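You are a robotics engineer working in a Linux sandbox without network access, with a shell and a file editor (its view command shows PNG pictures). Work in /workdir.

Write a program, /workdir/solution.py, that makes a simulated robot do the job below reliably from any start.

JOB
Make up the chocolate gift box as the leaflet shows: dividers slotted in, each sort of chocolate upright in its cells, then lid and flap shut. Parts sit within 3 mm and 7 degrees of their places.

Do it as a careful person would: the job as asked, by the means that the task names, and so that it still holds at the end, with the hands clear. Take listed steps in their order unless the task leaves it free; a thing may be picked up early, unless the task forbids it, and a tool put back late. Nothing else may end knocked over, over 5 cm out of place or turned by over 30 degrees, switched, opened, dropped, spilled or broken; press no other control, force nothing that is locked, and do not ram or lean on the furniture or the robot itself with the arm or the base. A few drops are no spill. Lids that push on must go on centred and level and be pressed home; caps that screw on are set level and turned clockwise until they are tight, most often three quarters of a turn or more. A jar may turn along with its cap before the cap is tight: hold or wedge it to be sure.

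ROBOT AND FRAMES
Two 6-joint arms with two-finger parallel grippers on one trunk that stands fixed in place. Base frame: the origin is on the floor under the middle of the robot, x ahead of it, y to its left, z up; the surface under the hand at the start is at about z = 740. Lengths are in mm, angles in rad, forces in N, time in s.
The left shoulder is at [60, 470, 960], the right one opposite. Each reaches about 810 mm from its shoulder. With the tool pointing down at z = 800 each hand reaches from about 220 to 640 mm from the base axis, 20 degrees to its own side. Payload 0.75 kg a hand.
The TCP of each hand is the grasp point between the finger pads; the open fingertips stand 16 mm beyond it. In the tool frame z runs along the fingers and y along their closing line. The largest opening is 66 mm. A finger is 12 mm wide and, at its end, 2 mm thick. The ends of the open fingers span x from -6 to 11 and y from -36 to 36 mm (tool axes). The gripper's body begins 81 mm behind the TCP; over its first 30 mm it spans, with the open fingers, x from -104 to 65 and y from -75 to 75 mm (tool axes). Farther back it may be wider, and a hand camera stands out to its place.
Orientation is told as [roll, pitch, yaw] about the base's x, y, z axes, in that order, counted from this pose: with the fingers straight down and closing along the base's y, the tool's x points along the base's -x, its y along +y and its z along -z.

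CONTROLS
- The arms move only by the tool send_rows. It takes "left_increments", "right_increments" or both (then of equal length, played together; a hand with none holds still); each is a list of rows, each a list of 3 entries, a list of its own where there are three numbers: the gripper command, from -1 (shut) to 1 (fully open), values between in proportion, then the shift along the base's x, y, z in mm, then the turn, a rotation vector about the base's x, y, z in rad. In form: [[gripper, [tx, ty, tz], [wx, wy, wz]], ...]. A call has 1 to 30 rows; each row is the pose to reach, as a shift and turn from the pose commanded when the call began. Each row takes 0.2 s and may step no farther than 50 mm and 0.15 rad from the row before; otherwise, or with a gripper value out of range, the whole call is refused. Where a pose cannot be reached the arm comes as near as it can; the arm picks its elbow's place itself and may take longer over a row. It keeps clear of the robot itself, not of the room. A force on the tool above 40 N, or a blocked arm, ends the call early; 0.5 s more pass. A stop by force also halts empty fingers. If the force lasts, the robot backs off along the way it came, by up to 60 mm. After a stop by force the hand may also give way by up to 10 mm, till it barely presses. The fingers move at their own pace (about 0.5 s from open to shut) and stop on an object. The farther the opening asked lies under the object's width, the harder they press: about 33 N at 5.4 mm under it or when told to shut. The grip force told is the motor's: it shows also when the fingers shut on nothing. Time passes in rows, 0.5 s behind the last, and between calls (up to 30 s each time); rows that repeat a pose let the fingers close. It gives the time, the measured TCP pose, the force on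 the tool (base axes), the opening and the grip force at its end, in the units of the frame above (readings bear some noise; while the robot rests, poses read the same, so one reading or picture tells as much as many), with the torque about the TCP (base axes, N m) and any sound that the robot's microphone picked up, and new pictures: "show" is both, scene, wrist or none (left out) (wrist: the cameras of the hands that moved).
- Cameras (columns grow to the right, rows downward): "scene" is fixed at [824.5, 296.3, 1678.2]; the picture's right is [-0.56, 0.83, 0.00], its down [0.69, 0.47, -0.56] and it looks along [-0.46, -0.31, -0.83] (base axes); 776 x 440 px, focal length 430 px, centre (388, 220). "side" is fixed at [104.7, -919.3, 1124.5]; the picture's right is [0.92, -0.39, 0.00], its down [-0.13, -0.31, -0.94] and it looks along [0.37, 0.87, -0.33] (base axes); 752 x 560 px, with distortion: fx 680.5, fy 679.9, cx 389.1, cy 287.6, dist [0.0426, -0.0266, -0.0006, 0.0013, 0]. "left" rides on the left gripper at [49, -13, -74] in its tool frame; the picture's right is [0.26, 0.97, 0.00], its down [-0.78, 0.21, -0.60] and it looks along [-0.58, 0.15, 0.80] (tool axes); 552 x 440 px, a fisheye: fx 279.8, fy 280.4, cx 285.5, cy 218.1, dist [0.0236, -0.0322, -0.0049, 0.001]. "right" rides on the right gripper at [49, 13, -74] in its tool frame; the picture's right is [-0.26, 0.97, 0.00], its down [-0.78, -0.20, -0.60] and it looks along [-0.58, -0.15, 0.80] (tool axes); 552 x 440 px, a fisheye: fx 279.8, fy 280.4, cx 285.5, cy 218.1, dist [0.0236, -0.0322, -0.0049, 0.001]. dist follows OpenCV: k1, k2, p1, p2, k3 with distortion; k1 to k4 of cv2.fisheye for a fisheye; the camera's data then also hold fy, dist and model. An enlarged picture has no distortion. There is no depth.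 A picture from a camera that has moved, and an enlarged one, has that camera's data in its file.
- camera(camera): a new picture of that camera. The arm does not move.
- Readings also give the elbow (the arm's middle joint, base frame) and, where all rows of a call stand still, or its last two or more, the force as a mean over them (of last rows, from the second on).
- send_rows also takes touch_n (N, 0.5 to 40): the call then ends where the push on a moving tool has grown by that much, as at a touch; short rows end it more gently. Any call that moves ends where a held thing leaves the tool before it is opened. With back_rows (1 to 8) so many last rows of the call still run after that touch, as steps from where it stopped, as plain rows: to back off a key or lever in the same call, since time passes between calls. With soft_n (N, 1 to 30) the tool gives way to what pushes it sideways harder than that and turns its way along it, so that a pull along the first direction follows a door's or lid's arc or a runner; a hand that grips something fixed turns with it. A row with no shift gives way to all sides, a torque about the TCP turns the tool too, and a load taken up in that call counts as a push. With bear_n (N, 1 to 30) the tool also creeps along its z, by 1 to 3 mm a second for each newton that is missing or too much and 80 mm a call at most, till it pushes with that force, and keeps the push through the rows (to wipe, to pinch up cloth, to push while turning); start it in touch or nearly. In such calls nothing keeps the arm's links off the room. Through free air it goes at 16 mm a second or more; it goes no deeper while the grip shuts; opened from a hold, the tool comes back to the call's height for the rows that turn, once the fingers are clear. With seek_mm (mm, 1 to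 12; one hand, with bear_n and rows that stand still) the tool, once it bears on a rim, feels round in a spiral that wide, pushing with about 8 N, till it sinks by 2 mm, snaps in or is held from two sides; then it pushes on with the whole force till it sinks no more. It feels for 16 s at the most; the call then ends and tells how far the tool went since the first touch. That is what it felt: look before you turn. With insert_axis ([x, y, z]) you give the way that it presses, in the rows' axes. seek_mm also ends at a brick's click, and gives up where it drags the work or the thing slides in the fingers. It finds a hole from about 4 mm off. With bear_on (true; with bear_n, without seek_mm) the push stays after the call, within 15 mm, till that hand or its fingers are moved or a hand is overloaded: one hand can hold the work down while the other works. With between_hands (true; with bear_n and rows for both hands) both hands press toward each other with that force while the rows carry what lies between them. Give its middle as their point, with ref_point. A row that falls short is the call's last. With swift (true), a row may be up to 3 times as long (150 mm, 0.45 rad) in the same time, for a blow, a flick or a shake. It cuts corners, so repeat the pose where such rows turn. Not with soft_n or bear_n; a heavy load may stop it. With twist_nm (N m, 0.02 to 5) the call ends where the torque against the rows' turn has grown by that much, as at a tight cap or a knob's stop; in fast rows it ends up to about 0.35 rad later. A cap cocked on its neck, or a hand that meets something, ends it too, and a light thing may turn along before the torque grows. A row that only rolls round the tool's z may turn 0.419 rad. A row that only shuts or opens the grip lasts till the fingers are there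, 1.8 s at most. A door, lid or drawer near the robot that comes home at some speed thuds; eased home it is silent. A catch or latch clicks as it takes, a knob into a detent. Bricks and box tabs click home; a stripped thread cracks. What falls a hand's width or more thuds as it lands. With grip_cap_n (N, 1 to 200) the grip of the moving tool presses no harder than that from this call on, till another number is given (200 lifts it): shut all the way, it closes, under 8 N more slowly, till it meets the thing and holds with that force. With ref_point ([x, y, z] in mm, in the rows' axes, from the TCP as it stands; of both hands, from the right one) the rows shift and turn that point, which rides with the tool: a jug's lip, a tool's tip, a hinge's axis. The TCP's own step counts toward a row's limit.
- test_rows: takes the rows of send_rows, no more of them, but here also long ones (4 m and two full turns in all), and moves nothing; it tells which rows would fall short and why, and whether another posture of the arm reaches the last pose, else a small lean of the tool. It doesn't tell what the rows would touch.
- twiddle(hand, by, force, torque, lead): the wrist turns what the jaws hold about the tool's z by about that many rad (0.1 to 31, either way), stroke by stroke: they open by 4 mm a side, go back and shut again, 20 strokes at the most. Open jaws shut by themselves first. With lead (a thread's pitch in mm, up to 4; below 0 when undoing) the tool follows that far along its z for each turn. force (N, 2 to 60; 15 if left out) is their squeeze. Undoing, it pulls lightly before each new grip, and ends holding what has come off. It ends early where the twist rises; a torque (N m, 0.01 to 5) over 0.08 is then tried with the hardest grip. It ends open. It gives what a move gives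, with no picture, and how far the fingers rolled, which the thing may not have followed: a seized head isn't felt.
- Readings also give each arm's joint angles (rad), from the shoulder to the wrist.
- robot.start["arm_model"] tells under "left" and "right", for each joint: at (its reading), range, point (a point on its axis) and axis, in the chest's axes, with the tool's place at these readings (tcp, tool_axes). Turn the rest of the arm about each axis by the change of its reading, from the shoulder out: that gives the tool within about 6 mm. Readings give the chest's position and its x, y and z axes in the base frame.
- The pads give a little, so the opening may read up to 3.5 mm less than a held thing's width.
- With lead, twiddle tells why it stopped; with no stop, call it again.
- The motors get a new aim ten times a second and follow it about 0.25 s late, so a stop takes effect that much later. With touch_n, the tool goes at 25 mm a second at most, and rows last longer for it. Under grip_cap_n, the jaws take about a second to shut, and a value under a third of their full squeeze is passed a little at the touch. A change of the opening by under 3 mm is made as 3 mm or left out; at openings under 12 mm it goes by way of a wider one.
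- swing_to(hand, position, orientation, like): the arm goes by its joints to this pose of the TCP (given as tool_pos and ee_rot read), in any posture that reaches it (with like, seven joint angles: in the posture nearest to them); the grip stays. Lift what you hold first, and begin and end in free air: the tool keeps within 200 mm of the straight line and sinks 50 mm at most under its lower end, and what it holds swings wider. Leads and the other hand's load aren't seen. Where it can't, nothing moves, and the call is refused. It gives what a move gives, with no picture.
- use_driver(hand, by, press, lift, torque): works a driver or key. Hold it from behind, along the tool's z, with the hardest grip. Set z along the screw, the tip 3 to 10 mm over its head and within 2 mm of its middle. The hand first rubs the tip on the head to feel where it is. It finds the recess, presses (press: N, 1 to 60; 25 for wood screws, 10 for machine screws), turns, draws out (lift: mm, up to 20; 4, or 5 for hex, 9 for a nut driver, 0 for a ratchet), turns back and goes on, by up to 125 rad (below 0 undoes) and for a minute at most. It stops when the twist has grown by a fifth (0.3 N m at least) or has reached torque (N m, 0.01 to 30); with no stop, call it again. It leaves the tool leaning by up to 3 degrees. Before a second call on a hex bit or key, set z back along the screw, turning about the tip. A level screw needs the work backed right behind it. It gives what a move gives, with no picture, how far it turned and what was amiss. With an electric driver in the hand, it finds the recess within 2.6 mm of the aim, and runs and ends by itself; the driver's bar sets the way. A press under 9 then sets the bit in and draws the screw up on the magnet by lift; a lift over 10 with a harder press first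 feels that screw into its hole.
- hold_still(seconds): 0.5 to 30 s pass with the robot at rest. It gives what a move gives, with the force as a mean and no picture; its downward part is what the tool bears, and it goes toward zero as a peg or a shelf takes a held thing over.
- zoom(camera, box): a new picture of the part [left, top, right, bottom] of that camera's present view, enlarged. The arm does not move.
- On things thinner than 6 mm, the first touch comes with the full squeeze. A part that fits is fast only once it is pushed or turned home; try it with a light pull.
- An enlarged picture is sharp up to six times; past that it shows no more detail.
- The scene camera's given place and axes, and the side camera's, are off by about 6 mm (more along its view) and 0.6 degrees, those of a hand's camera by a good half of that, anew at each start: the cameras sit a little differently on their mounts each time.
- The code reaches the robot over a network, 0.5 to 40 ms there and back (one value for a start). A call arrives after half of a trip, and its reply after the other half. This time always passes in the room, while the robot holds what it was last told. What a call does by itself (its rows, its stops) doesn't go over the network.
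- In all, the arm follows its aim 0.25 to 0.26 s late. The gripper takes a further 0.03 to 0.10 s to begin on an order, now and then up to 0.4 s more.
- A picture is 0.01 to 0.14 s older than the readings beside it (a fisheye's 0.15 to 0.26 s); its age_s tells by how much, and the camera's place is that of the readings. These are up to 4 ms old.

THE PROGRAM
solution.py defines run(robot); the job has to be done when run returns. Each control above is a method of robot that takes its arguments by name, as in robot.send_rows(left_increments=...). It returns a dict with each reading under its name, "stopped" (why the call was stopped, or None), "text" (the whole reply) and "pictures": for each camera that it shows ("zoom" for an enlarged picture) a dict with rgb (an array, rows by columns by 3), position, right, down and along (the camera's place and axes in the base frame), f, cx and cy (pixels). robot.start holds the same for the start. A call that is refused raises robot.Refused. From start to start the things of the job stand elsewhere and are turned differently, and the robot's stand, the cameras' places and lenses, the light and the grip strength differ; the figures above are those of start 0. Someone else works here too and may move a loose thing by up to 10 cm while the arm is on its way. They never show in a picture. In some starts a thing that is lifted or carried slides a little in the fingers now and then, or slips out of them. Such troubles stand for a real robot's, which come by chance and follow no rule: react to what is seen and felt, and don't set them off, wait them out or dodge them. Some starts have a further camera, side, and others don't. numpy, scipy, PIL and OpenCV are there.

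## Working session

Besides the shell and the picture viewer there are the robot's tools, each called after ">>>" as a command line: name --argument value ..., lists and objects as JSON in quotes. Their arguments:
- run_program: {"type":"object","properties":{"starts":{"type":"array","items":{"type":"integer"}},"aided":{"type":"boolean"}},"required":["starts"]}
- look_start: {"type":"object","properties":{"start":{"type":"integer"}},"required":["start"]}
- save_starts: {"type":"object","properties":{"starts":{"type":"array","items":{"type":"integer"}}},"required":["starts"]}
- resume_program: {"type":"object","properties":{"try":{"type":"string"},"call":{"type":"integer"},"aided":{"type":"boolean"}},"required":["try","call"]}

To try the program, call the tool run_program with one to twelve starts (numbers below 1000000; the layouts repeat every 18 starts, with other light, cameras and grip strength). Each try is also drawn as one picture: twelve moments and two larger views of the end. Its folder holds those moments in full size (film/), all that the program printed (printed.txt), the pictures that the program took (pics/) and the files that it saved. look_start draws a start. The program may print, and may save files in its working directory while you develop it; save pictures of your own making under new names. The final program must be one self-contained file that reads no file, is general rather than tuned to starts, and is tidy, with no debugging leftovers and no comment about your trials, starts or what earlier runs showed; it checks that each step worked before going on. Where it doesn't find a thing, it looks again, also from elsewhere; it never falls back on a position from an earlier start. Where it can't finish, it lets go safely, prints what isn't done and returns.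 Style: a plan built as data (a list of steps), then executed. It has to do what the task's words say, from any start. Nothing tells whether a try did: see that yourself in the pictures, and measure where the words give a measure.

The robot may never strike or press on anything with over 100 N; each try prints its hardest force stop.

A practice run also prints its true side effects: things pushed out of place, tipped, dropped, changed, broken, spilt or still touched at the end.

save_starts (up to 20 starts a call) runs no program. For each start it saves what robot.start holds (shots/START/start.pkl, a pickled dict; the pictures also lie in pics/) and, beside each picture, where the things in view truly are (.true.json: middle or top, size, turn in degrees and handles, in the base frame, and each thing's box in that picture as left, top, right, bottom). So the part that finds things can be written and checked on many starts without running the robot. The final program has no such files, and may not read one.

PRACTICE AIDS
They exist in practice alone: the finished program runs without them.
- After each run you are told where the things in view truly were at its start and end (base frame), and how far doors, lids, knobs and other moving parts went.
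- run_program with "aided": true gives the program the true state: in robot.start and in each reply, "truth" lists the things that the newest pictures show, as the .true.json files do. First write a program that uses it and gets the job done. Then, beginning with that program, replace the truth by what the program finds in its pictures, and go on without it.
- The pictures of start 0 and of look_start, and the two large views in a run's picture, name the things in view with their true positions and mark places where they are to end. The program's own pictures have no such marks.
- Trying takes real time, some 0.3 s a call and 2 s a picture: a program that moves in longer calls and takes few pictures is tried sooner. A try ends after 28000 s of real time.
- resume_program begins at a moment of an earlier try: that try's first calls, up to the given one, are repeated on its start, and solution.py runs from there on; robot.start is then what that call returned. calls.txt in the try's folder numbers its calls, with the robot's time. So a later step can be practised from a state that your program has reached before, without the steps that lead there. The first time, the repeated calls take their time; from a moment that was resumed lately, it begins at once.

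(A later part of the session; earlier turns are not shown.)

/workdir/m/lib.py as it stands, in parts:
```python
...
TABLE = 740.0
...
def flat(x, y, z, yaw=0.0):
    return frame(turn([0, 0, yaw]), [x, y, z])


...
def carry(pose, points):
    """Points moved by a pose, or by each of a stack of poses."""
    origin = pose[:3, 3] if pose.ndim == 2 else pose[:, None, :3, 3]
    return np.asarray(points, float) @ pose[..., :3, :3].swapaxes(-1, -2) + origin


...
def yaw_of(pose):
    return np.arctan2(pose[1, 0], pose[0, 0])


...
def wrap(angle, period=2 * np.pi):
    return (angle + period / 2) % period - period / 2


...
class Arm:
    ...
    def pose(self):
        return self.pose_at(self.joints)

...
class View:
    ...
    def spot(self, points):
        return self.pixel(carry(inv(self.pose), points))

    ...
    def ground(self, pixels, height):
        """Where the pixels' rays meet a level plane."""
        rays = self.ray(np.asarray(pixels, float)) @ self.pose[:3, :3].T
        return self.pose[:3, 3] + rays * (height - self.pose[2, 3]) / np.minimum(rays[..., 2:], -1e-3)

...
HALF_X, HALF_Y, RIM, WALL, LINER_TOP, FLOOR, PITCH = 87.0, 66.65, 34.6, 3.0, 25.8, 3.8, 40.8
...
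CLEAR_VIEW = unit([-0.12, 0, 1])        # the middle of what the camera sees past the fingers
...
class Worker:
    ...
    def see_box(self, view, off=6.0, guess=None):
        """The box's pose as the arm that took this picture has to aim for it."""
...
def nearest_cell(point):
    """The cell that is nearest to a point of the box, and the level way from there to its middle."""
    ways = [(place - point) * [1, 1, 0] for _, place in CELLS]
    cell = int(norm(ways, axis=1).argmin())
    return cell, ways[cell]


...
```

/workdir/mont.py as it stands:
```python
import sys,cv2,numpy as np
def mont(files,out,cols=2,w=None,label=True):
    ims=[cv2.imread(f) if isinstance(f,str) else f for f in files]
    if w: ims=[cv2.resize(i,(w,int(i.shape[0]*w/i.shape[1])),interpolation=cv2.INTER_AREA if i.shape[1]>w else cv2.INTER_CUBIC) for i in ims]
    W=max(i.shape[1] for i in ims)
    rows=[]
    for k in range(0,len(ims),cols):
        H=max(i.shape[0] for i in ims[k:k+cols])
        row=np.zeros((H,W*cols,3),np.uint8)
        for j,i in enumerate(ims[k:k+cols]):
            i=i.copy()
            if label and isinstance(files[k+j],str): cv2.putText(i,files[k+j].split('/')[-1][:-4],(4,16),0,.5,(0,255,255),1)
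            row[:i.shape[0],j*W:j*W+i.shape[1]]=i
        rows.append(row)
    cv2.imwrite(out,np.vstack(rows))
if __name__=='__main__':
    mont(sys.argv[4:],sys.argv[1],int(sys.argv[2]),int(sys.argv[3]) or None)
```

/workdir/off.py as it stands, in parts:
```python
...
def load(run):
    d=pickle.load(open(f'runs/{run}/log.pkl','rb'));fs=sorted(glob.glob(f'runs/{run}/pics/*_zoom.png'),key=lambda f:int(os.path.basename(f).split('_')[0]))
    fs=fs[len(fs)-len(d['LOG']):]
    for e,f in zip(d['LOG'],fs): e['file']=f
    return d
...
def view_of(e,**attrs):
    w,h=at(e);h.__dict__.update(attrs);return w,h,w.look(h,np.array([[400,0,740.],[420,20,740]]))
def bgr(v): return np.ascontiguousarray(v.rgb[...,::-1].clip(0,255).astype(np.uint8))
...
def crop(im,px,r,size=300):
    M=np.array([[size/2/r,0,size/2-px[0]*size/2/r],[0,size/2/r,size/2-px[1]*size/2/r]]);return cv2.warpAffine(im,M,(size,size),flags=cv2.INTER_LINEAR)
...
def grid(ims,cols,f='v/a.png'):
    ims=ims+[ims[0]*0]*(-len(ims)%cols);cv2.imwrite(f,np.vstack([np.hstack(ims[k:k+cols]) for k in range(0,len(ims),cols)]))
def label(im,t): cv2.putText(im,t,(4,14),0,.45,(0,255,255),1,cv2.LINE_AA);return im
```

```bash
cd /workdir && cat dev.py e21.py off.py dr.sh; cat src/z_run.py src/a_base.py
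```

```text
# ---- development only
import pickle, time, io, base64, zlib, traceback
np.set_printoptions(precision=1,suppress=True,linewidth=170)
LOG=[];SEEN={};CK={};TXT=[];NC=[0,0]
def dbg(*a): TXT.append(' '.join(str(x) for x in a))
def plain(w):
    st=dict(bench={k:v for k,v in w.bench.__dict__.items()},hands=[{k:v for k,v in h.__dict__.items() if k not in('robot','reply')} for h in w.hands],rest={k:v for k,v in w.__dict__.items() if k not in('bench','hands','left','right')})
    b=io.BytesIO()
    class P(pickle.Pickler):
        def persistent_id(s,o): return o.__name__ if o in (Chocolate,Divider) else None if isinstance(o,type) else None
    class P(pickle.Pickler):
        def persistent_id(s,o): return o.__name__ if isinstance(o,type) and o.__name__ in('Chocolate','Divider') else None
        def reducer_override(s,o):
            if type(o).__name__ in('Chocolate','Divider'): return type(o),tuple(o.__dict__.values())
            return NotImplemented
    P(b).dump(st);return b.getvalue()
def restore(data,robot=None):
    class U(pickle.Unpickler):
        def persistent_load(s,n): return globals()[n]
    st=U(io.BytesIO(data)).load();w=Job.__new__(Job);w.bench=Bench(**st['bench']);w.__dict__.update(st['rest']);hs=[]
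    w.bench.boards=[b if not isinstance(b,tuple) else b[0]@flat(0,0,0,np.pi/2*(b[1][0]>b[1][1])) for b in w.bench.boards]
    for d in st['hands']:
        h=Hand.__new__(Hand);h.doubt=0;h.__dict__.update(d);h.robot=robot;hs.append(h)
        if robot: h.reply=robot.start
    w.left,w.right=w.hands=tuple(hs);return w
class Spy:
    def __init__(s,robot): s.r=robot;s.start=robot.start;s.Refused=robot.Refused;s.truth(robot.start)
    def truth(s,r):
        for t in r.get('truth',[]): SEEN[(t['name'],tuple(t['centre']))]=t
    def __getattr__(s,n):
        def call(**k):
            r=getattr(s.r,n)(**k);NC[0]+=1;NC[1]+=n=='zoom';s.truth(r);s.last=r
            for l in r['text'].split('\n'):
                if l.startswith('heard'): dbg('   ',r['time'],l)
            if globals().get('TRACE') and n=='send_rows': dbg('  T',NC[0],trace(s.r.camera(camera='scene')['truth'],r,k))
            return r
        return call
_look=Hand.look
def look(self,points):
    v=_look(self,points);r=self.robot.last;c=r['pictures']['zoom']
    import sys
    f=sys._getframe(1);names=[]
    while f and len(names)<5: names.append(f.f_code.co_name);f=f.f_back
    LOG.append(dict(n=len(LOG),call=NC[0],time=self.reply['time'],hand=self.name,stack=names,state=plain(W[0]),pic={k:x for k,x in c.items() if k!='rgb'},truth=r.get('truth')))
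    return v
Hand.look=look
W=[None]
def checkpoint(tag): CK[tag]=(NC[0],plain(W[0]));dbg('==',tag,'call',NC[0],'pic',len(LOG),'t',max(h.reply.get('time',0) for h in W[0].hands),'real',round(time.time()-T0),'cpu',round(time.process_time()))
def finish():
    pickle.dump(dict(LOG=LOG,CK=CK,SEEN=SEEN),open('log.pkl','wb'));open('dbg.txt','w').write('\n'.join(TXT)+'\n')
T0=time.time()
def begin(robot):
    spy=Spy(robot)
    if 'RESUME' in globals():
        W[0]=restore(zlib.decompress(base64.b64decode(RESUME[1])),spy);NC[0]=RESUME[0]
    else: W[0]=Job(spy)
    return W[0]
def truth_chocs(w):
    for t in SEEN.values():
        if t['name'].endswith('chocolate'):
            s={'foi':'foil','sta':'star','nut':'nut'}[t['name'][:3]];w.bench.chocolates.append(Chocolate(s,flat(t['centre'][0],t['centre'][1],t['centre'][2]-HEIGHT[s]/2)))

def _wrap(cls,name,after):
    o=getattr(cls,name)
    def f(self,*a,**k):
        n=NC[0];r=o(self,*a,**k);after(self,NC[0]-n,r,*a,**k);return r
    setattr(cls,name,f)
_wrap(Arm,'settle',lambda h,n,r,goal,**k: dbg('      settle',h.name,n,h.error(goal)*[1,1,1e3],'call',NC[0]))
_wrap(Arm,'grip',lambda h,n,r,*a,**k: dbg('      grip',h.name,round(float(a[0]),1),h.width,h.reply.get(h.name+'_gripper_force'),h.pose[:3,3],'call',NC[0]))
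_follow=Arm.follow
def follow(h,path,*a,**k):
    q=h.joints;_follow(h,path,*a,**k)
    if globals().get('JLOG') and abs(path[-1]-q).max()<.15: dbg('         want',(path[-1]-q)*1e3,'miss',(h.joints-path[-1])*1e3,'sag',h.sag*1e3,'band',h.band*1e3)
Arm.follow=follow
BOXLOG=0
def truth_near(h,p,R=None):
    T=h.robot.last.get('truth') or [];T=[t for t in T if t['name'].endswith('chocolate') and norm(np.array(t['centre'])-p)<30]
    return [(t['name'][:4],t['centre'],t['tilt']) for t in T]
_travel=Worker.travel
def travel(w,hand,goal,*a,**k):
    try: return _travel(w,hand,goal,*a,**k)
    except Trouble:
        CK['noway']=(NC[0],plain(w),hand.name,goal);raise
Worker.travel=travel

def trace(T,r,k):
    b=[t for t in T if 'box' in t['name']];name='left' if 'left_increments' in k else 'right';h=getattr(W[0],name)
    if not b: return 'no box'
    b=b[0];R=about(2,np.radians(b['yaw']))[:2,:2];o={}
    for t in T:
        if t['name'].endswith('chocolate') and t['centre'][2]<775:
            p=(np.array(t['centre'][:2])-b['centre'][:2])@R
            if (abs(p)<[85,65]).all(): q=np.round(p/41-[.5,0]);o[int((1-q[1])*4+q[0]+2)]=(p-(q+[.5,0])*41).round().astype(int).tolist()
    return f"{b['centre']} {b['yaw']} {b['tilt']} tool {np.array(r[name+'_tool_pos'])} w{r[name+'_width']} f{np.array(r[name+'_wrist_force'])} "+' '.join(f'{k}:{v[0]},{v[1]}' for k,v in sorted(o.items()))
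Job=Worker
def inbox_truth(robot,w):
    T=robot.camera(camera='scene')['truth'];NC[0]+=1;P=w.bench.box;B=[t for t in T if 'box' in t['name']]
    return ('box',B[0]['centre'] if B else None,'divz',[t['centre'][2] for t in T if 'divider' in t['name'] and t['centre'][2]>756],
      [(t['name'][:3],carry(inv(P),t['centre']).round().astype(int).tolist(),t['tilt']) for t in T if t['name'].endswith('chocolate') and w.bench.in_box(np.array(t['centre'])) and all(norm(carry(P,e.middle)-t['centre'])>8 for e in w.bench.packed.values())])
def run(robot):
    w=begin(robot);b=w.bench;rng=np.random.default_rng(int(abs(robot.start['left_tool_pos'][0])*10))
    try:
        if 'RESUME' not in globals():
            for step in PLAN[:10+NPACK]:
                if not perform(w,step): return
        checkpoint('ready');hand=None
        for k in range(NDROP):
            try:
                if hand is None or hand.held is None:
                    if not b.chocolates: break
                    c=min(b.chocolates,key=lambda e:-round(e.axis[2])+norm(e.middle-b.box[:3,3])/1000)
                    hand,rise=pick_chocolate(w,c)
                p=carry(b.box,[rng.uniform(-68,68),rng.uniform(-50,40),0])
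                opts=frame(np.array([tool_turn(y,rng.uniform(-.6,.6)) for y in SPINS]),p+rng.uniform(72,95)*UP)
                w.travel(hand,opts[(w.rate(hand,opts,hand.balls())+rng.uniform(0,2,len(opts))).argmin()])
                sort=hand.held.sort;hand.grip(50);hand.take(None);n=len(b.packed)
                checkpoint(f'drop{k}')
                for attempt in range(3):
                    try:
                        if attempt: free_hands(w,False)
                        v,box=look_into_box(w,w.right,attempt)
                        dbg('DROP' if not attempt else 'again',k,sort,inbox_truth(robot,w))
                        strays=review_cells(w,v,box)
                        if not strays: dbg('RESULT',k,'no stray; packed',n,len(b.packed),inbox_truth(robot,w));break
                        b.chocolates=strays+[e for e in b.chocolates if not b.in_box(e.middle)]
                        hand,rise=pick_stray(w,strays[0])
                        b.chocolates=[e for e in b.chocolates if not b.in_box(e.middle)]
                        dbg('RESULT',k,'picked at',attempt,inbox_truth(robot,w));break
                    except Trouble as t: dbg('!!',t,'pic',len(LOG))
                else:
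                    dbg('RESULT',k,'FAILED',inbox_truth(robot,w));return
            except Trouble as t:
                dbg('!! outer',t);free_hands(w,False)
                if c in b.chocolates: b.chocolates.remove(c)
    finally: finish()
# offline helpers: load library + logs
import glob,pickle,os,sys
os.system('cat src/[a-y]_*.py dev.py > m/lib.py')
exec(compile(open('m/lib.py').read(),'m/lib.py','exec'),globals())
if 'Job' not in globals(): Job=Worker
from mont import mont
def load(run):
    d=pickle.load(open(f'runs/{run}/log.pkl','rb'));fs=sorted(glob.glob(f'runs/{run}/pics/*_zoom.png'),key=lambda f:int(os.path.basename(f).split('_')[0]))
    fs=fs[len(fs)-len(d['LOG']):]
    for e,f in zip(d['LOG'],fs): e['file']=f
    return d
class FakeRobot:
    def __init__(s,e): s.e=e;s.start={};s.last={}
    def zoom(s,**k): return dict(pictures=dict(zoom=dict(s.e['pic'],rgb=cv2.imread(s.e['file'])[...,::-1])))
def at(e):
    w=restore(e['state'],FakeRobot(e));h=getattr(w,e['hand']);return w,h
Hand.look=_look
def view_of(e,**attrs):
    w,h=at(e);h.__dict__.update(attrs);return w,h,w.look(h,np.array([[400,0,740.],[420,20,740]]))
def bgr(v): return np.ascontiguousarray(v.rgb[...,::-1].clip(0,255).astype(np.uint8))
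def dots(im,px,col,r=1):
    for p in px: cv2.circle(im,tuple(int(x) for x in np.clip(p*8,-1e5,1e5)),int(r*8),col,-1,cv2.LINE_AA,3)
def tints(d):
    out={}
    for e in d['LOG']:
        if 'calibrate' in e['stack'] and e['hand'] not in out:
            w,h,v=view_of(e,tint=np.zeros(2));h.find_tint(v);out[e['hand']]=h.tint
    return out
def draw_choc(im,v,c,col=(0,255,0),T=None):
    P=inv(v.pose)@c.pose
    for colour,corners in layers(c.sort,P):
        cv2.polylines(im,[cv2.convexHull((v.pixel(carry(P,corners))*16).astype(np.int32))],True,col,1,cv2.LINE_AA,4)
def crop(im,px,r,size=300):
    M=np.array([[size/2/r,0,size/2-px[0]*size/2/r],[0,size/2/r,size/2-px[1]*size/2/r]]);return cv2.warpAffine(im,M,(size,size),flags=cv2.INTER_LINEAR)
def draw_edges(im,found,poses):
    for e,p in zip(found,poses):
        if len(e.points)==0: continue
        m=abs(e.misses(p));dots(im,e.pixels[m<1.2],(0,255,0));dots(im,e.pixels[m>=1.2],(0,0,255))
def draw_solid(im,v,model,pose,col=(255,0,255)):
    P=carry(inv(v.pose)@pose,model.points);dots(im,v.pixel(P[P[:,2]>10]),col,.8)
def zoomed(v,c,size=600,span=48,edges=True,col=(0,255,0),gain=1):
    k=size/(span*v.focal/norm(c.middle-v.pose[:3,3]));m=v.spot(c.middle)
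    im=crop((bgr(v)/255.)**(1/gain)*255,m,size/2/k,size).astype(np.uint8);P=inv(v.pose)@c.pose
    for colour,corners in layers(c.sort,P):
        cv2.polylines(im,[cv2.convexHull((((v.pixel(carry(P,corners))-m)*k+size/2)*16).astype(np.int32))],True,col,1,cv2.LINE_AA,4)
    if edges:
        e=chocolate_edges(v,c.sort,P,4);ms=abs(e.misses(P))<1.2
        dots(im,(e.pixels[ms]-m)*k+size/2,(255,255,0),1.2);dots(im,(e.pixels[~ms]-m)*k+size/2,(255,0,255),1.2)
    return im
def grid(ims,cols,f='v/a.png'):
    ims=ims+[ims[0]*0]*(-len(ims)%cols);cv2.imwrite(f,np.vstack([np.hstack(ims[k:k+cols]) for k in range(0,len(ims),cols)]))
def label(im,t): cv2.putText(im,t,(4,14),0,.45,(0,255,255),1,cv2.LINE_AA);return im
for r in "$@"; do echo "=== $r"; sed -n '/^== ready/,$p' runs/$r/dbg.txt | grep "^DROP\|^again\|^RESULT\|^!!\|^   stray\|^   pinch\|^== drop" | sed "s/('box', //; s/'divz', \[\], //; s/\.0\b//g; s/ real .*//; s/'//g; s/  */ /g" | cut -c1-135; done


# ------------------------------------------------------------------ the plan

@dataclass
class Step:
    """An action checks its own result, and raises Trouble where it is amiss."""
    name: str
    action: object
    arguments: tuple = ()
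    attempts: int = 6


PLAN = [Step("measure the fingers", Worker.measure_fingers, attempts=2),
        Step("find the box", Worker.find_box, attempts=2),
        Step("calibrate the arms", Worker.calibrate, attempts=3),
        Step("survey the table", survey),
        Step("draw the box near", draw_box_near),
        *[Step(f"slot in divider {slot + 1} ({kind})", seat_divider, (slot,)) for slot, (kind, _) in enumerate(SLOTS)],
        *[Step(f"pack chocolate {count}", pack_chocolate, (count,)) for count in range(1, len(CELLS) + 1)],
        Step("inspect the box", inspect_box),
        Step("shut the lid", shut_lid, attempts=4),
        Step("shut the flap", shut_flap, attempts=3)]


def perform(work, step):
    """Tries a step, taking stock after each failure; tells whether it was done."""
    for attempt in range(step.attempts):
        try:
            if attempt:
                take_stock(work, attempt)
            step.action(work, *step.arguments)
            return True
        except Exception as trouble:
            print(f"{step.name}: {trouble}")
    return False


def run(robot):
    work, undone = Worker(robot), list(PLAN)
    while undone and perform(work, undone[0]):
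        undone.pop(0)
    try:
        free_hands(work, keep_divider=False)
    except Exception as trouble:
        print(f"the hands could not be cleared: {trouble}")
    print("Not done: " + ", ".join(step.name for step in undone) if undone else "The box is made up and shut.")
"""Makes up the chocolate gift box: dividers, chocolates, lid and flap.

The arms are soft and their readings are some millimetres and degrees off, so every
fine move is steered by fitting models of the parts to the hand cameras' pictures.
Lengths are in mm, angles in rad, and poses are 4 x 4 matrices.
"""
from copy import copy
from dataclasses import dataclass, field
from functools import cached_property, lru_cache
from itertools import product

import cv2
import numpy as np
from numpy.linalg import inv, norm
from scipy import ndimage
from scipy.optimize import least_squares
from scipy.spatial.transform import Rotation

TABLE = 740.0
UP = np.array([0.0, 0.0, 1.0])


class Trouble(Exception):
    """A step did not work out; the message says what was seen."""


# ------------------------------------------------------------------ geometry

def turn(vector):
    return cv2.Rodrigues(np.asarray(vector, float))[0]


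def turn_of(matrix):
    return Rotation.from_matrix(matrix).as_rotvec()


def frame(rotation=np.eye(3), origin=(0, 0, 0)):
    pose = np.zeros(rotation.shape[:-2] + (4, 4))
    pose[..., :3, :3], pose[..., :3, 3], pose[..., 3, 3] = rotation, origin, 1
    return pose


def flat(x, y, z, yaw=0.0):
    return frame(turn([0, 0, yaw]), [x, y, z])


def nudge(six):
    return frame(turn(six[3:]), six[:3])


def six_of(pose):
    return np.r_[pose[:3, 3], turn_of(pose[:3, :3])]


def shifted(pose, shift):
    return frame(pose[..., :3, :3], pose[..., :3, 3] + shift)


def carry(pose, points):
    """Points moved by a pose, or by each of a stack of poses."""
    origin = pose[:3, 3] if pose.ndim == 2 else pose[:, None, :3, 3]
    return np.asarray(points, float) @ pose[..., :3, :3].swapaxes(-1, -2) + origin


def unit(vector):
    vector = np.asarray(vector, float)
    return vector / np.maximum(norm(vector, axis=-1, keepdims=True), 1e-9)


def yaw_of(pose):
    return np.arctan2(pose[1, 0], pose[0, 0])


def levelled(pose, height=TABLE):
    return flat(pose[0, 3], pose[1, 3], height, yaw_of(pose))


def wrap(angle, period=2 * np.pi):
    return (angle + period / 2) % period - period / 2


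def angle_between(a, b):
    return np.arccos(np.clip(unit(a) @ unit(b), -1, 1))


def turn_onto(a, b):
    """The shortest rotation that takes direction a to direction b."""
    axis = np.cross(a, b)
    if norm(axis) < 1e-9:
        axis = np.cross(a, [0.6, 0.8, 0.0])
    return turn(unit(axis) * angle_between(a, b))


def tool_turn(yaw, pitch=0.0):
    """Fingers down, looking along yaw; a positive pitch leans the wrist toward the camera's side."""
    return turn([0, 0, yaw]) @ turn([0, -pitch, 0]) @ np.diag([-1.0, 1.0, -1.0])
```

```bash
cd /workdir && cat src/h_worker.py | sed -n 1,258p; cat src/g_bench.py
```

```text
# ------------------------------------------------------------------ moving and looking

LOOKING_TURNS = np.array([tool_turn(yaw, pitch) for yaw in np.radians(np.arange(0, 360, 15))
                          for pitch in np.arange(-1.0, 1.01, 0.1)])


class Worker:
    """Both hands, and what they know of the table."""

    def __init__(self, robot):
        self.left, self.right = self.hands = Hand(robot, "left"), Hand(robot, "right")
        self.bench = Bench()

    def other(self, hand):
        return self.right if hand is self.left else self.left

    def obstacles(self, hand, without=()):
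        other = self.other(hand)
        return self.bench.obstacles(without) + ([] if "hand" in without else other.blocks(other.pose))

    def rate(self, hand, poses, balls, without=(), least=2.0, ample=12.0):
        """The cost of tool poses: low with room for the joints and the gripper, endless without."""
        cost = np.full(len(poses), np.inf)
        q = hand.joints_for(poses)
        slack = np.minimum(q - JOINT_LOW, JOINT_HIGH - q)
        able = np.flatnonzero(slack.min(1) > 0)
        if len(able):
            gap = clearance(self.obstacles(hand, without), poses[able], balls)
            tight = np.maximum(1 - slack[able] / [0.2, 0.15, 0.4, 0.2, 0.2, 0.2], 0) ** 2
            cramped = np.maximum((ample - gap) / (ample - least), 0) ** 2
            cost[able] = np.where(gap >= least, 2 * tight.sum(1) + 3 * cramped + 0.1 * abs(q[able, 5]), np.inf)
        return cost

    def rate_grips(self, hand, tools, opening, thing, least, ample):
        """The cost of poses for gripping or setting down a thing, the room to draw back and to rise counted in."""
        without, balls = [thing, "hand"], gripper_balls(opening + 10)
        cost = self.rate(hand, tools, gripper_balls(opening), without, least, ample)
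        able = np.isfinite(cost)
        if able.any():
            gaps = [clearance(self.obstacles(hand, without), poses, balls[balls[:, 2] < -10])
                    for poses in (tools[able] @ flat(0, 0, -42), shifted(tools[able], 30 * UP))]
            cost[able] += np.maximum(3 - np.min(gaps, 0), 0)
        return cost

    def raised(self, hand, pose, height):
        """Joints for a pose lifted to a height, and drawn in as far as the arm's reach asks."""
        pose = shifted(pose, UP * max(height - pose[2, 3], 0))
        wrist = pose[:3, 3] - HAND * pose[:3, 2] - hand.shoulder
        excess = max(norm(wrist[:2]) - np.sqrt(575 ** 2 - wrist[2] ** 2), 0)
        return np.clip(hand.joints_for(shifted(pose, -excess * unit(wrist * [1, 1, 0]))), JOINT_LOW, JOINT_HIGH)

    def routes(self, hand, goal):
        """Ways to a goal as joint paths: plain ones first, the shortest ahead, then ones by chance places."""
        def path_through(stops):
            path = [hand.joints]
            for stop in stops + [hand.joints_for(goal)]:
                a, count = path[-1], int(np.ceil(abs((stop - path[-1]) * [23, 23, 19, 10.5, 10.5, 8.4]).max() - 0.01))
                path += [a + (stop - a) * k / count for k in range(1, count + 1)]

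        start, front = hand.pose, frame(tool_turn(-0.7 * hand.side), [270, 230 * hand.side, 0])
        plain = [path_through([])]
        for height in (815, 850, 900, 960, 1010):
            first, middle, last = (self.raised(hand, pose, max(height, 850 * (pose is front))) for pose in (start, front, goal))
            middle[5] = (first[5] + last[5]) / 2
            plain += [path_through([first, last]), path_through([first, middle, last])]
        yield from sorted(plain, key=len)
        chance = np.random.default_rng(0)
        for _ in range(120):
            ends = [shifted(pose, chance.normal([0, 0, 35], [40, 40, 15])) for pose in (start, goal)]
            heights = 0, chance.uniform(820, 1000)
            yield path_through([self.raised(hand, ends[k], heights[level]) for k, level in ((0, 0), (0, 1), (1, 1), (1, 0))])

    def travel(self, hand, goal):
        """Takes the first way that keeps clear of everything known, or else the clearest.

        The margin grows with the distance from the way's ends, as a moving arm strays from its path.
        """
        obstacles, balls = self.obstacles(hand), hand.balls()
        if hand.adrift and clearance(obstacles, hand.pose[None], balls)[0] > 10:
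            hand.anchor()
        best, least = None, np.inf
        for tried, path in enumerate(self.routes(hand, goal)):
            if least < 2 or least < 6 and tried > 10:
                break
            fine = np.vstack([path[:1]] + [a + (b - a) * [[1 / 3], [2 / 3], [1]] for a, b in zip(path, path[1:])])
            poses = hand.pose_at(fine)
            gaps = clearance(obstacles, poses, balls)
            run = np.r_[0, np.cumsum(norm(np.diff(poses[:, :3, 3], axis=0), axis=1))]
            margin = np.minimum(26, np.minimum(gaps[0] + run / 8, gaps[-1] + (run[-1] - run) / 8))
            short = ((margin - gaps) / np.maximum(margin / 14, 1)).max()
            if short < least:
                best, least = path, short
        if least > 10:
            raise Trouble(f"the {hand.name} hand has no clear way")
        if len(best) > 1:
            hand.follow(best[1:])

    def backed_off(self, hand, pose, distance):
        """A pose drawn back along the fingers, or straight up where the arm can't do that."""
        back = pose @ flat(0, 0, -distance)
        return back if hand.slack(back) > -0.02 else hand.pose_at(self.raised(hand, pose, pose[2, 3] + distance))

    def let_go(self, hand, opening, lift):
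        hand.grip(opening, rows=5)
        hand.take(None)
        hand.move(shifted(hand.pose, 14 * UP), shifted(hand.pose, lift * UP), step=8)

    def park(self, hand):
        goal = frame(tool_turn(0.1 * hand.side), [300, 480 * hand.side, 940])
        if norm((hand.pose - goal)[:3, 3]) > 60:
            self.travel(hand, goal)

    def viewpoint(self, hand, point, distance, slant=0.0, azimuth=None, roll=0.0, reserved=()):
        """A tool pose that sees a point past the fingers, as near to the wanted direction as can be.

        It keeps clear of the poses that are reserved for the other hand.
        """
        if azimuth is None:
            azimuth = np.arctan2(*(point - hand.shoulder)[1::-1])
        wanted = about(2, azimuth) @ about(1, -slant) @ -UP
        turns = np.tile(LOOKING_TURNS, (3, 1, 1))
        ranges = np.repeat([distance, distance * 1.2, distance * 1.5], len(LOOKING_TURNS))
        sights = turns @ CLEAR_VIEW
        poses = frame(turns, point - sights * ranges[:, None] - turns @ hand.lens[:3, 3])
        cost = (6 * np.arccos(np.clip(sights @ wanted, -1, 1)) + 3 * (ranges / distance - 1)
                + 0.8 * abs(wrap(hand.joints_for(poses)[:, 5] - roll)))
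        cost[hand.slack(poses) <= 0] = np.inf
        few = np.argsort(cost)[:150]
        cost = cost[few] + self.rate(hand, poses[few], hand.balls(), least=12, ample=30)
        for pose in reserved:
            cost += np.maximum(22 - clearance(self.other(hand).blocks(pose), poses[few], hand.balls()), 0) ** 2 / 30
        if not np.isfinite(cost.min()):
            raise Trouble(f"the {hand.name} hand finds no place to look from")
        return poses[few[cost.argmin()]]

    def look(self, hand, points):
        view = hand.look(points)
        other = self.other(hand)
        for shape in other.shapes():
            middle = shape.mean(0)
            view.hide(carry(inv(view.pose) @ other.pose, shape + 4 * np.sign(shape - middle)))
        return view

    def look_down(self, hand, point, radius, distance, **direction):
        self.travel(hand, self.viewpoint(hand, np.array(point, float), distance, **direction))
        return self.look(hand, point + block_corners(np.array([[-radius, -radius, 0], [radius, radius, 0]])))

    # -------------------------------------------------------------- seeing the box

    def look_at_box(self, hand):
        reach = np.array([[-HALF_X - 14, -HALF_Y - 14, 0], [HALF_X + 14, HALF_Y + 14, RIM + 25]])
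        return self.look(hand, carry(self.bench.box, block_corners(reach)))

    def fit_box(self, view, guess, off):
        """The box's pose as this picture shows it, and the share of its edges that agree."""
        start = inv(view.pose) @ guess
        parts = self.bench.parts()
        view = view.without([carry(guess @ each.pose, each.hull(1.5)) for each in self.bench.packed.values()]
                            + [carry(hand.pose @ hand.hold, hand.held.hull(2))
                               for hand in self.hands if hand.held not in (None, "box")])
        rigid = len(parts) - 2 * (self.bench.lid > 0)

        def place(x):
            box = start @ nudge(x)
            return [box @ pose for _, pose in parts]

        def find(poses, reach):
            return all_edges(view, [(model, pose) for (model, _), pose in zip(parts, poses)], reach, rigid)

        x, _, found = fit(place, find, [off] * 3 + [off / 200] * 3, narrowing(off * view.focal / start[2, 3].clip(80)))
        dbg('      box', [(e.agreeing(p), e.expected) for e, p in zip(found, place(x))], x * [1, 1, 1, 57, 57, 57]) if BOXLOG else 0
        walls = share_agreeing(found[:1], place(x)) if self.bench.lid else 1
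        return guess @ nudge(x), min(walls + 0.15, share_agreeing(found, place(x)))

    def search_box(self, view, around, within):
        fits = [self.fit_box(view, guess, 14) for guess in box_guesses(view, around, within)]
        return next((pose for pose, share in fits if share > 0.6), None)

    def see_box(self, view, off=6.0, guess=None):
        """The box's pose as the arm that took this picture has to aim for it."""
        guess, fits = self.bench.box if guess is None else guess, []
        for x, y, wider in ((0, 0, 1), (7, 7, 1.3), (-7, -7, 1.3), (7, -7, 1.3), (-7, 7, 1.3), (0, 0, 3)):
            fits.append(self.fit_box(view, guess @ flat(x, y, 0), off * wider))
            if fits[-1][1] > 0.8:
                break
        box, share = max(fits, key=lambda each: each[1])
        if share < 0.6:
            raise Trouble("the box isn't where it was")
        self.bench.box = levelled(box)
        return box

    def find_box(self):
        for hand, point in ((self.left, (420, 80)), (self.right, (400, 0)), (self.left, (330, 200)),
                            (self.right, (350, -150)), (self.left, (520, 150))):
            self.park(self.other(hand))
            view = self.look_down(hand, (*point, TABLE), 280, 320, slant=0.25)
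            box = self.search_box(view, point, 200)
            if box is not None:
                self.bench.box = levelled(box)
                return
        raise Trouble("the box is nowhere to be seen")

    # -------------------------------------------------------------- calibration

    def measure_fingers(self):
        for hand in self.hands:
            hand.anchor()
        for hand in self.hands:
            for x in (380, 450, 320):
                self.travel(hand, frame(tool_turn(0, -0.1), [x, 380 * hand.side, 980]))
                try:
                    hand.find_lens()
                    break
                except Trouble as trouble:
                    print(trouble)
            else:
                raise Trouble(f"the {hand.name} camera's place can't be measured")

    def calibrate(self):
        """Finds each joint's offset from views of the box in several postures; one view may be a misfit.

        The left arm looks first and last, so that it shows if the box has moved meanwhile.
        """
        postures, sightings = [(0.3, 0, 300), (0.1, 1.5, 240), (0.8, 0, 280), (0.2, -1.5, 240)], []
        self.left.doubt = self.right.doubt = 20.0
        for hand, (slant, roll, distance) in [*product([self.left], postures[:2]), *product([self.right], postures),
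                                              *product([self.left], postures[2:])]:
            self.park(self.other(hand))
            self.travel(hand, self.viewpoint(hand, self.bench.box[:3, 3], distance, slant, roll=roll))
            view = self.look(hand, self.bench.box[:3, 3] + block_corners(np.outer([-1, 1], [150, 150, 0])))
            if roll == 0 and slant < 0.5:
                hand.find_tint(view)
            box, share = self.fit_box(view, self.bench.box, 14)
            box = box if share > 0.6 else self.search_box(view, self.bench.box[:3, 3], 110)
            if box is not None:
                sightings.append((hand, hand.joints, inv(hand.pose) @ box))
                misses = self.fit_joints(sightings)
        if len(sightings) > 6 and misses.max() > 3.5:
            del sightings[misses.max(1).argmax()]
        if len(sightings) < 6 or self.fit_joints(sightings).max() > 6:
            raise Trouble("the views of the box don't agree")
        self.left.doubt = self.right.doubt = 0.0

    def fit_joints(self, sightings):
        def misses(x):
            box = inv(flat(x[0], x[1], TABLE, x[2]))
            bias = dict(zip(self.hands, x[3:].reshape(2, 6)))
            return np.array([six_of(box @ forward(hand.shoulder, joints + bias[hand]) @ seen) / ([1.5] * 3 + [0.008] * 3)
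                             for hand, joints, seen in sightings])

        start = np.r_[self.bench.box[:2, 3], yaw_of(self.bench.box), self.left.bias, self.right.bias]
        x = least_squares(lambda x: np.r_[misses(x).ravel(), x[3:] / 0.025], start, x_scale="jac").x
        self.bench.box = flat(x[0], x[1], TABLE, x[2])
        self.left.bias, self.right.bias = x[3:].reshape(2, 6)
        return abs(misses(x))


# ------------------------------------------------------------------ what is known of the table

BOARD_TOP, BOARD_HALF = TABLE + 15, np.array([112.0, 137.0])      # the tray and the rack are alike
PLINTH = np.array([[-200, -700, TABLE], [200, 700, 836]])       # the robot's own base
LEAFLET_FOOT = 540.0


@dataclass(eq=False)
class Divider:
    kind: str
    pose: np.ndarray

    def hull(self, margin=0.5):
        half = DIVIDER_HALF[self.kind]
        return block_corners(np.array([[-half, -SKIN, 0], [half, SKIN, DIVIDER_HIGH]]) + [[-margin], [margin]])


@dataclass
class Bench:
    box: np.ndarray = None
    lid: float = LID_OPEN
    flap: float = 0.0
    seated: list = field(default_factory=list)          # numbers of the slots that hold a divider
    dividers: list = field(default_factory=list)        # those not in the box yet
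    chocolates: list = field(default_factory=list)      # those not in their cells yet
    packed: dict = field(default_factory=dict)          # cell -> chocolate, posed in the box's frame
    filled: list = field(default_factory=list)          # cells in which a chocolate was let go
    boards: list = field(default_factory=list)          # the poses of tray and rack
    misses: list = field(default_factory=list)          # places where picking a chocolate failed
    phantoms: list = field(default_factory=list)        # places where a close look showed none after all

    def in_box(self, point):
        return (abs(carry(inv(self.box), point)[:2]) < [HALF_X, HALF_Y]).all()

    def parts(self):
        """The box with its dividers, then lid and flap, in the box's frame."""
        return ([(BOX, np.eye(4))] + [(DIVIDERS[SLOTS[k][0]], SLOTS[k][1]) for k in self.seated]
                + [(LID, lid_pose(self.lid)), (FLAP, flap_pose(self.lid, self.flap))])

    def placed_chocolates(self):
        """Each chocolate with its pose in the base frame."""
        return ([(each, each.pose) for each in self.chocolates]
                + [(each, self.box @ each.pose) for each in self.packed.values()])

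    def covers(self, box, eye, point):
        """The corners of those parts of the box, and of chocolates in it, that may hide a point from an eye."""
        shapes = []
        for model, pose in self.parts()[:-2]:
            ends = carry(inv(box @ pose), [eye, point])
            shapes += [carry(box @ pose, block_corners(block + [[-0.4], [0.4]])) for block in model.blocks
                       if not ((ends < block[0] - 8).all(0) | (ends > block[1] + 6).all(0)).any()]
        return shapes + [carry(box @ each.pose, each.hull()) for each in self.packed.values()
                         if norm(carry(box, each.middle) - eye) < norm(point - eye)
                         and norm(carry(box, each.middle) - point) > 15]

    def supports(self, point, doubt=0.0):
        """The heights of what may lie under a point that is known only so well: table, board or box."""
        tops = [(pose, BOARD_HALF) for pose in self.boards] + [(shifted(self.box, FLOOR * UP), np.array([HALF_X, HALF_Y]))]
        outside = [(abs(carry(inv(pose), point)[:2]) - halves).max() for pose, halves in tops]
        return ([pose[2, 3] for (pose, _), far in zip(tops, outside) if far < doubt]
                + [TABLE] * int(min(outside) >= -doubt))

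    def lid_blocks(self, angle):
        return [(self.box @ lid_pose(angle), np.array([[-HALF_X, -HALF_Y, 0], [HALF_X, HALF_Y, 4]]), False),
                (self.box @ flap_pose(angle, self.flap), FLAP.blocks[0], False)]

    def obstacles(self, without=()):
        """Blocks and cylinders: (pose, low and high corner, whether round)."""
        found = [(np.eye(4), PLINTH, False)]
        found += [(pose, np.array([[*-BOARD_HALF, -15], [*BOARD_HALF, 0]]), False) for pose in self.boards]
        found += [(pose, np.array([[-RADIUS, -RADIUS, 0], [RADIUS, RADIUS, HEIGHT[each.sort]]]), True)
                  for each, pose in self.placed_chocolates() if each not in without]
        dividers = [(each.kind, each.pose) for each in self.dividers if each not in without]
        if self.box is None:
            found.append((np.eye(4), np.array([[200, -300, TABLE], [700, 450, TABLE + 195]]), False))
        elif "box" not in without:
            dividers += [(SLOTS[k][0], self.box @ SLOTS[k][1]) for k in self.seated]
            found += [(self.box, block, False) for block in BOX.blocks if "walls" not in without]
            if "lid" not in without:
                found += self.lid_blocks(self.lid)
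        return found + [(pose, np.array([[-DIVIDER_HALF[kind], -SKIN, 0], [DIVIDER_HALF[kind], SKIN, DIVIDER_HIGH]]), False)
                        for kind, pose in dividers]


def count_near(places, point):
    return sum(norm((point - place)[:2]) < 22 for place in places)


def distances(obstacles, points, horizon):
    """The signed distance from each point to the nearest obstacle, up to the horizon."""
    nearest = np.full(len(points), horizon)
    for pose, block, is_round in obstacles:
        corners = carry(pose, block_corners(block))
        near = np.flatnonzero(((points > corners.min(0) - horizon) & (points < corners.max(0) + horizon)).all(1))
        local, half = abs(carry(inv(pose), points[near]) - block.mean(0)), np.ptp(block, axis=0) / 2
        over = np.stack([norm(local[:, :2], axis=1), local[:, 2]], 1) - half[1:] if is_round else local - half
        nearest[near] = np.minimum(nearest[near], norm(np.maximum(over, 0), axis=1) + np.minimum(over.max(1), 0))
    return nearest


def clearance(obstacles, poses, balls, table=TABLE, foot=None):
    """For each tool pose, how far the balls stay from obstacles, table and leaflet."""
    centres = carry(poses, balls[:, :3])
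    gaps = distances(obstacles, centres.reshape(-1, 3), max(70.0, 28 + balls[:, 3].max())).reshape(centres.shape[:2])
    foot = np.maximum(LEAFLET_FOOT, poses[:, :1, 3] + 35 if foot is None else foot)
    leaflet = 0.87 * (foot + 0.55 * (centres[..., 2] - TABLE) - centres[..., 0])
    return (np.minimum(np.minimum(gaps, leaflet), centres[..., 2] - table) - balls[:, 3]).min(1)
```

```bash
cd /workdir && cat > t92.py <<'E'
exec(open('off.py').read())
for run in ['049_start301','049_start303','049_start224','049_start309','049_start316','049_start310']:
    d=load(run)
    for e in d['LOG']:
        if 'see_stray' in e['stack'] and run.endswith('301'):
            print(run,e['n'],e['stack'][:3]); 
            if e['n']%7==0: print(e['truth'])
E
python3 t92.py 2>&1 | cut -c1-2500 | head -30
```

```text
049_start301 95 ['look', 'look_at_box', 'see_stray']
049_start301 97 ['look', 'look_at_box', 'see_stray']
049_start301 99 ['look', 'look_at_box', 'see_stray']
049_start301 101 ['look', 'look_at_box', 'see_stray']
```

```bash
cd /workdir && cat > t92.py <<'E'
exec(open('off.py').read())
import time
rows=[]
for run in ['049_start301','049_start303','049_start224','049_start309','049_start316','049_start310']:
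    d=load(run)
    for e in d['LOG']:
        if 'see_stray' in e['stack']:
            w,h,v=view_of(e)
            T=e['truth'];B=[t for t in T if 'box' in t['name']]
            if not rows: print(B, [t for t in T if t['name'].endswith('chocolate')][:1], [t['name'] for t in T])
            rows.append(1)
print(len(rows))
E
python3 t92.py 2>&1 | cut -c1-2500 | head -30
```

```text
[{'name': 'chocolate gift box', 'centre': [352.0, 16.0, 757.0], 'size': [174.0, 133.0, 35.0], 'yaw': -29.0, 'tilt': 0, 'foot_top_z': [740.0, 775.0]}] [{'name': 'foiled chocolate', 'centre': [400.0, -239.0, 768.0], 'size': [27.0, 27.0, 27.0], 'yaw': -90.0, 'tilt': 0, 'foot_top_z': [755.0, 782.0]}] ['chocolate gift box', 'long divider', 'long divider', 'short divider', 'short divider', 'short divider', 'foiled chocolate', 'star chocolate', 'nut chocolate', 'star chocolate', 'nut chocolate', 'foiled chocolate', 'foiled chocolate', 'nut chocolate', 'star chocolate', 'nut chocolate']
91
```

```bash
cd /workdir && cat > t92.py <<'E'
exec(open('off.py').read())
import time
cases=[]
for run in ['049_start301','049_start303','049_start224','049_start309','049_start316','049_start310']:
    d=load(run)
    for e in d['LOG']:
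        if 'see_stray' in e['stack'] or ('look_into_box' in e['stack'] and 'inspect_box' not in e['stack']):
            w,h,v=view_of(e)
            T=e['truth'];B=[t for t in T if 'box' in t['name']][0]
            try: box=w.see_box(v,10)
            except Trouble: print('nobox',run,e['n']);continue
            yaw=np.radians(B['yaw']);yaw+=np.pi*round(wrap(yaw_of(box)-yaw)/np.pi)
            TB=flat(*B['centre'][:2],TABLE,yaw)
            S=[]
            for t in T:
                if t['name'].endswith('chocolate'):
                    p=carry(inv(TB),t['centre'])
                    if (abs(p[:2])<[HALF_X,HALF_Y]).all() and all(norm(p-q.middle)>8 for q in w.bench.packed.values()):
                        S.append((t['name'][:4].strip(),p,t['tilt'],wrap(np.radians(t['yaw'])-yaw)))
            cases.append(dict(run=run,e=e,box=box,S=S,close='see_stray' in e['stack']))
pickle.dump(cases,open('m/strays.pkl','wb'))
last=None
for k,c in enumerate(cases):
    if c['close']:
        s=' '.join(f"{n} {(-nearest_cell(p)[1][:2]).round()} z{p[2]:.0f} t{t} y{np.degrees(y):.0f}" for n,p,t,y in c['S'])
        print(k,c['run'][-3:],c['e']['n'],s,end=' | ' if k%2 else '\n')
E
python3 t92.py 2>&1 | cut -c1-250
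```

```text
1 301 95 star [0. 4.] z17 t89 y-114 | 3 301 97 star [0. 4.] z17 t89 y-114 | 4 301 99 star [-2.  4.] z17 t96 y-111
6 301 101 star [-2.  4.] z17 t96 y-111
8 303 115 nut [-8. -5.] z17 t90 y90
10 303 118 nut [-6. -6.] z17 t90 y90
12 303 122 nut [ 2. -6.] z18 t90 y91
13 303 124 nut [-2.  0.] z17 t90 y92 | 14 303 126 nut [-2.  0.] z17 t90 y92
15 303 128 nut [-2.  0.] z17 t90 y92 | 17 303 131 nut [-1. -3.] z18 t90 y91 | 18 303 133 nut [-2. -3.] z18 t90 y90
19 303 135 nut [-2. -3.] z18 t90 y90 | 21 303 139 nut [-2. -2.] z20 t118 y38 | 22 303 141 nut [ 1. -1.] z16 t180 y54
24 303 145 nut [-18. -14.] z38 t180 y-40
26 303 149 nut [-7. -3.] z18 t90 y-90
27 303 151 nut [-7. -3.] z18 t90 y-90 | 29 303 154 nut [-8. -3.] z17 t90 y-90 | 30 303 156 nut [-5. -4.] z17 t90 y-83
31 303 158 nut [-5. -4.] z18 t90 y-83 | 34 303 165 star [-6. -5.] z17 t92 y92
35 303 167 star [-6. -1.] z17 t90 y90 | 37 303 170 star [-6. -4.] z17 t90 y90 | 38 303 172 star [-6. -4.] z17 t90 y90
39 303 174 star [-6. -3.] z17 t90 y90 | 40 303 176 star [-6. -3.] z17 t90 y90
42 303 179 star [-6. -5.] z17 t90 y90
44 224 99 
46 224 103 
48 224 106 
49 224 108  | 50 224 110 
51 224 112  | 53 224 116  | 54 224 118 
56 224 120 
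57 224 122  | 58 224 124 
59 224 126  | 61 224 129  | 63 224 133  | 65 224 137  | 66 224 139 
67 224 141  | 69 224 144  | 70 224 146 
71 224 148  | 72 224 150 
74 224 153 
76 309 111 star [6. 2.] z17 t96 y178
79 309 118  | 81 309 121  | 83 309 124  | 84 309 126 
85 309 128  | 87 316 110 nut [ 3. -5.] z21 t44 y-65 | 88 316 112 nut [3. 2.] z21 t52 y-87
89 316 114 nut [3. 2.] z21 t52 y-87 | 90 316 116 nut [3. 2.] z21 t52 y-87
92 316 119 nut [3. 2.] z21 t52 y-87
93 316 121 nut [3. 2.] z21 t52 y-87 | 95 316 124 nut [2. 2.] z21 t60 y-95 | 96 316 126 nut [2. 2.] z21 t60 y-95
97 316 128 nut [2. 2.] z21 t60 y-95 | 98 316 130 nut [1. 2.] z18 t90 y-130
100 310 111 star [-1. -0.] z16 t0 y17 nut [18. 10.] z40 t72 y99
102 310 115 nut [-1.  2.] z16 t0 y61
104 310 119 nut [-3. -7.] z18 t90 y0
105 310 121 nut [ 6. -4.] z17 t90 y0 | 106 310 123 nut [ 5. -6.] z17 t90 y0
108 310 126 nut [ 6. -7.] z17 t90 y0
109 310 128 nut [ 6. -7.] z17 t90 y0 | 110 310 130 nut [ 5. -7.] z17 t90 y3
111 310 132 nut [ 5. -7.] z17 t90 y4 | 113 310 135 nut [ 5. -7.] z17 t90 y0 | 114 310 137 nut [ 5. -5.] z17 t90 y2
116 310 141 nut [-4. -7.] z16 t180 y-133
117 310 143 nut [-2. -1.] z16 t180 y-132 | 119 310 147 nut [6. 4.] z16 t180 y-124 | 120 310 149 nut [1. 1.] z16 t180 y-122
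122 310 153 nut [-4. -5.] z16 t180 y37
123 310 155 nut [-2. -4.] z16 t180 y35 | 125 310 159 nut [-3.  2.] z16 t180 y-97 | 126 310 161 nut [-1.  0.] z16 t180 y-98
128 310 165 nut [ 18. -14.] z38 t180 y-41
130 310 169 nut [-2.  6.] z18 t90 y-1
132 310 172 nut [0. 7.] z17 t90 y-2
133 310 174 nut [1. 8.] z17 t90 y0 | 134 310 176 nut [2. 6.] z17 t90 y0
135 310 178 nut [2. 6.] z17 t90 y0 | 
```

```bash
cd /workdir && cat > t93.py <<'E'
exec(open('off.py').read())
cases=pickle.load(open('m/strays.pkl','rb'))
ims=[]
for k in map(int,sys.argv[1:]):
    c=cases[k];w,h,v=view_of(c['e']);box=c['box']
    if c['S']: p=carry(box,c['S'][-1][1])
    else: p=v.ground(v.spot(h.pose[:3,3]+0)*0+v.spot(carry(v.pose,[0,0,0])+160*(h.pose[:3,:3]@CLEAR_VIEW)),TABLE+17)
    k_=300/(70*v.focal/norm(p-v.pose[:3,3]))
    im=crop((bgr(v)/255.)**(1/1.4)*255,v.spot(p),150/k_,300).astype(np.uint8)
    s=' '.join(f"{n} z{q[2]:.0f} t{t} y{np.degrees(y):.0f}" for n,q,t,y in c['S'][-1:])
    ims.append(label(im,f"{k} {s}"))
grid(ims,5)
E
python3 t93.py 1 8 12 13 17 21 26 30 34 37 44 46 48 53 56 61 63 65 69 74
```

```text
(no output)
```

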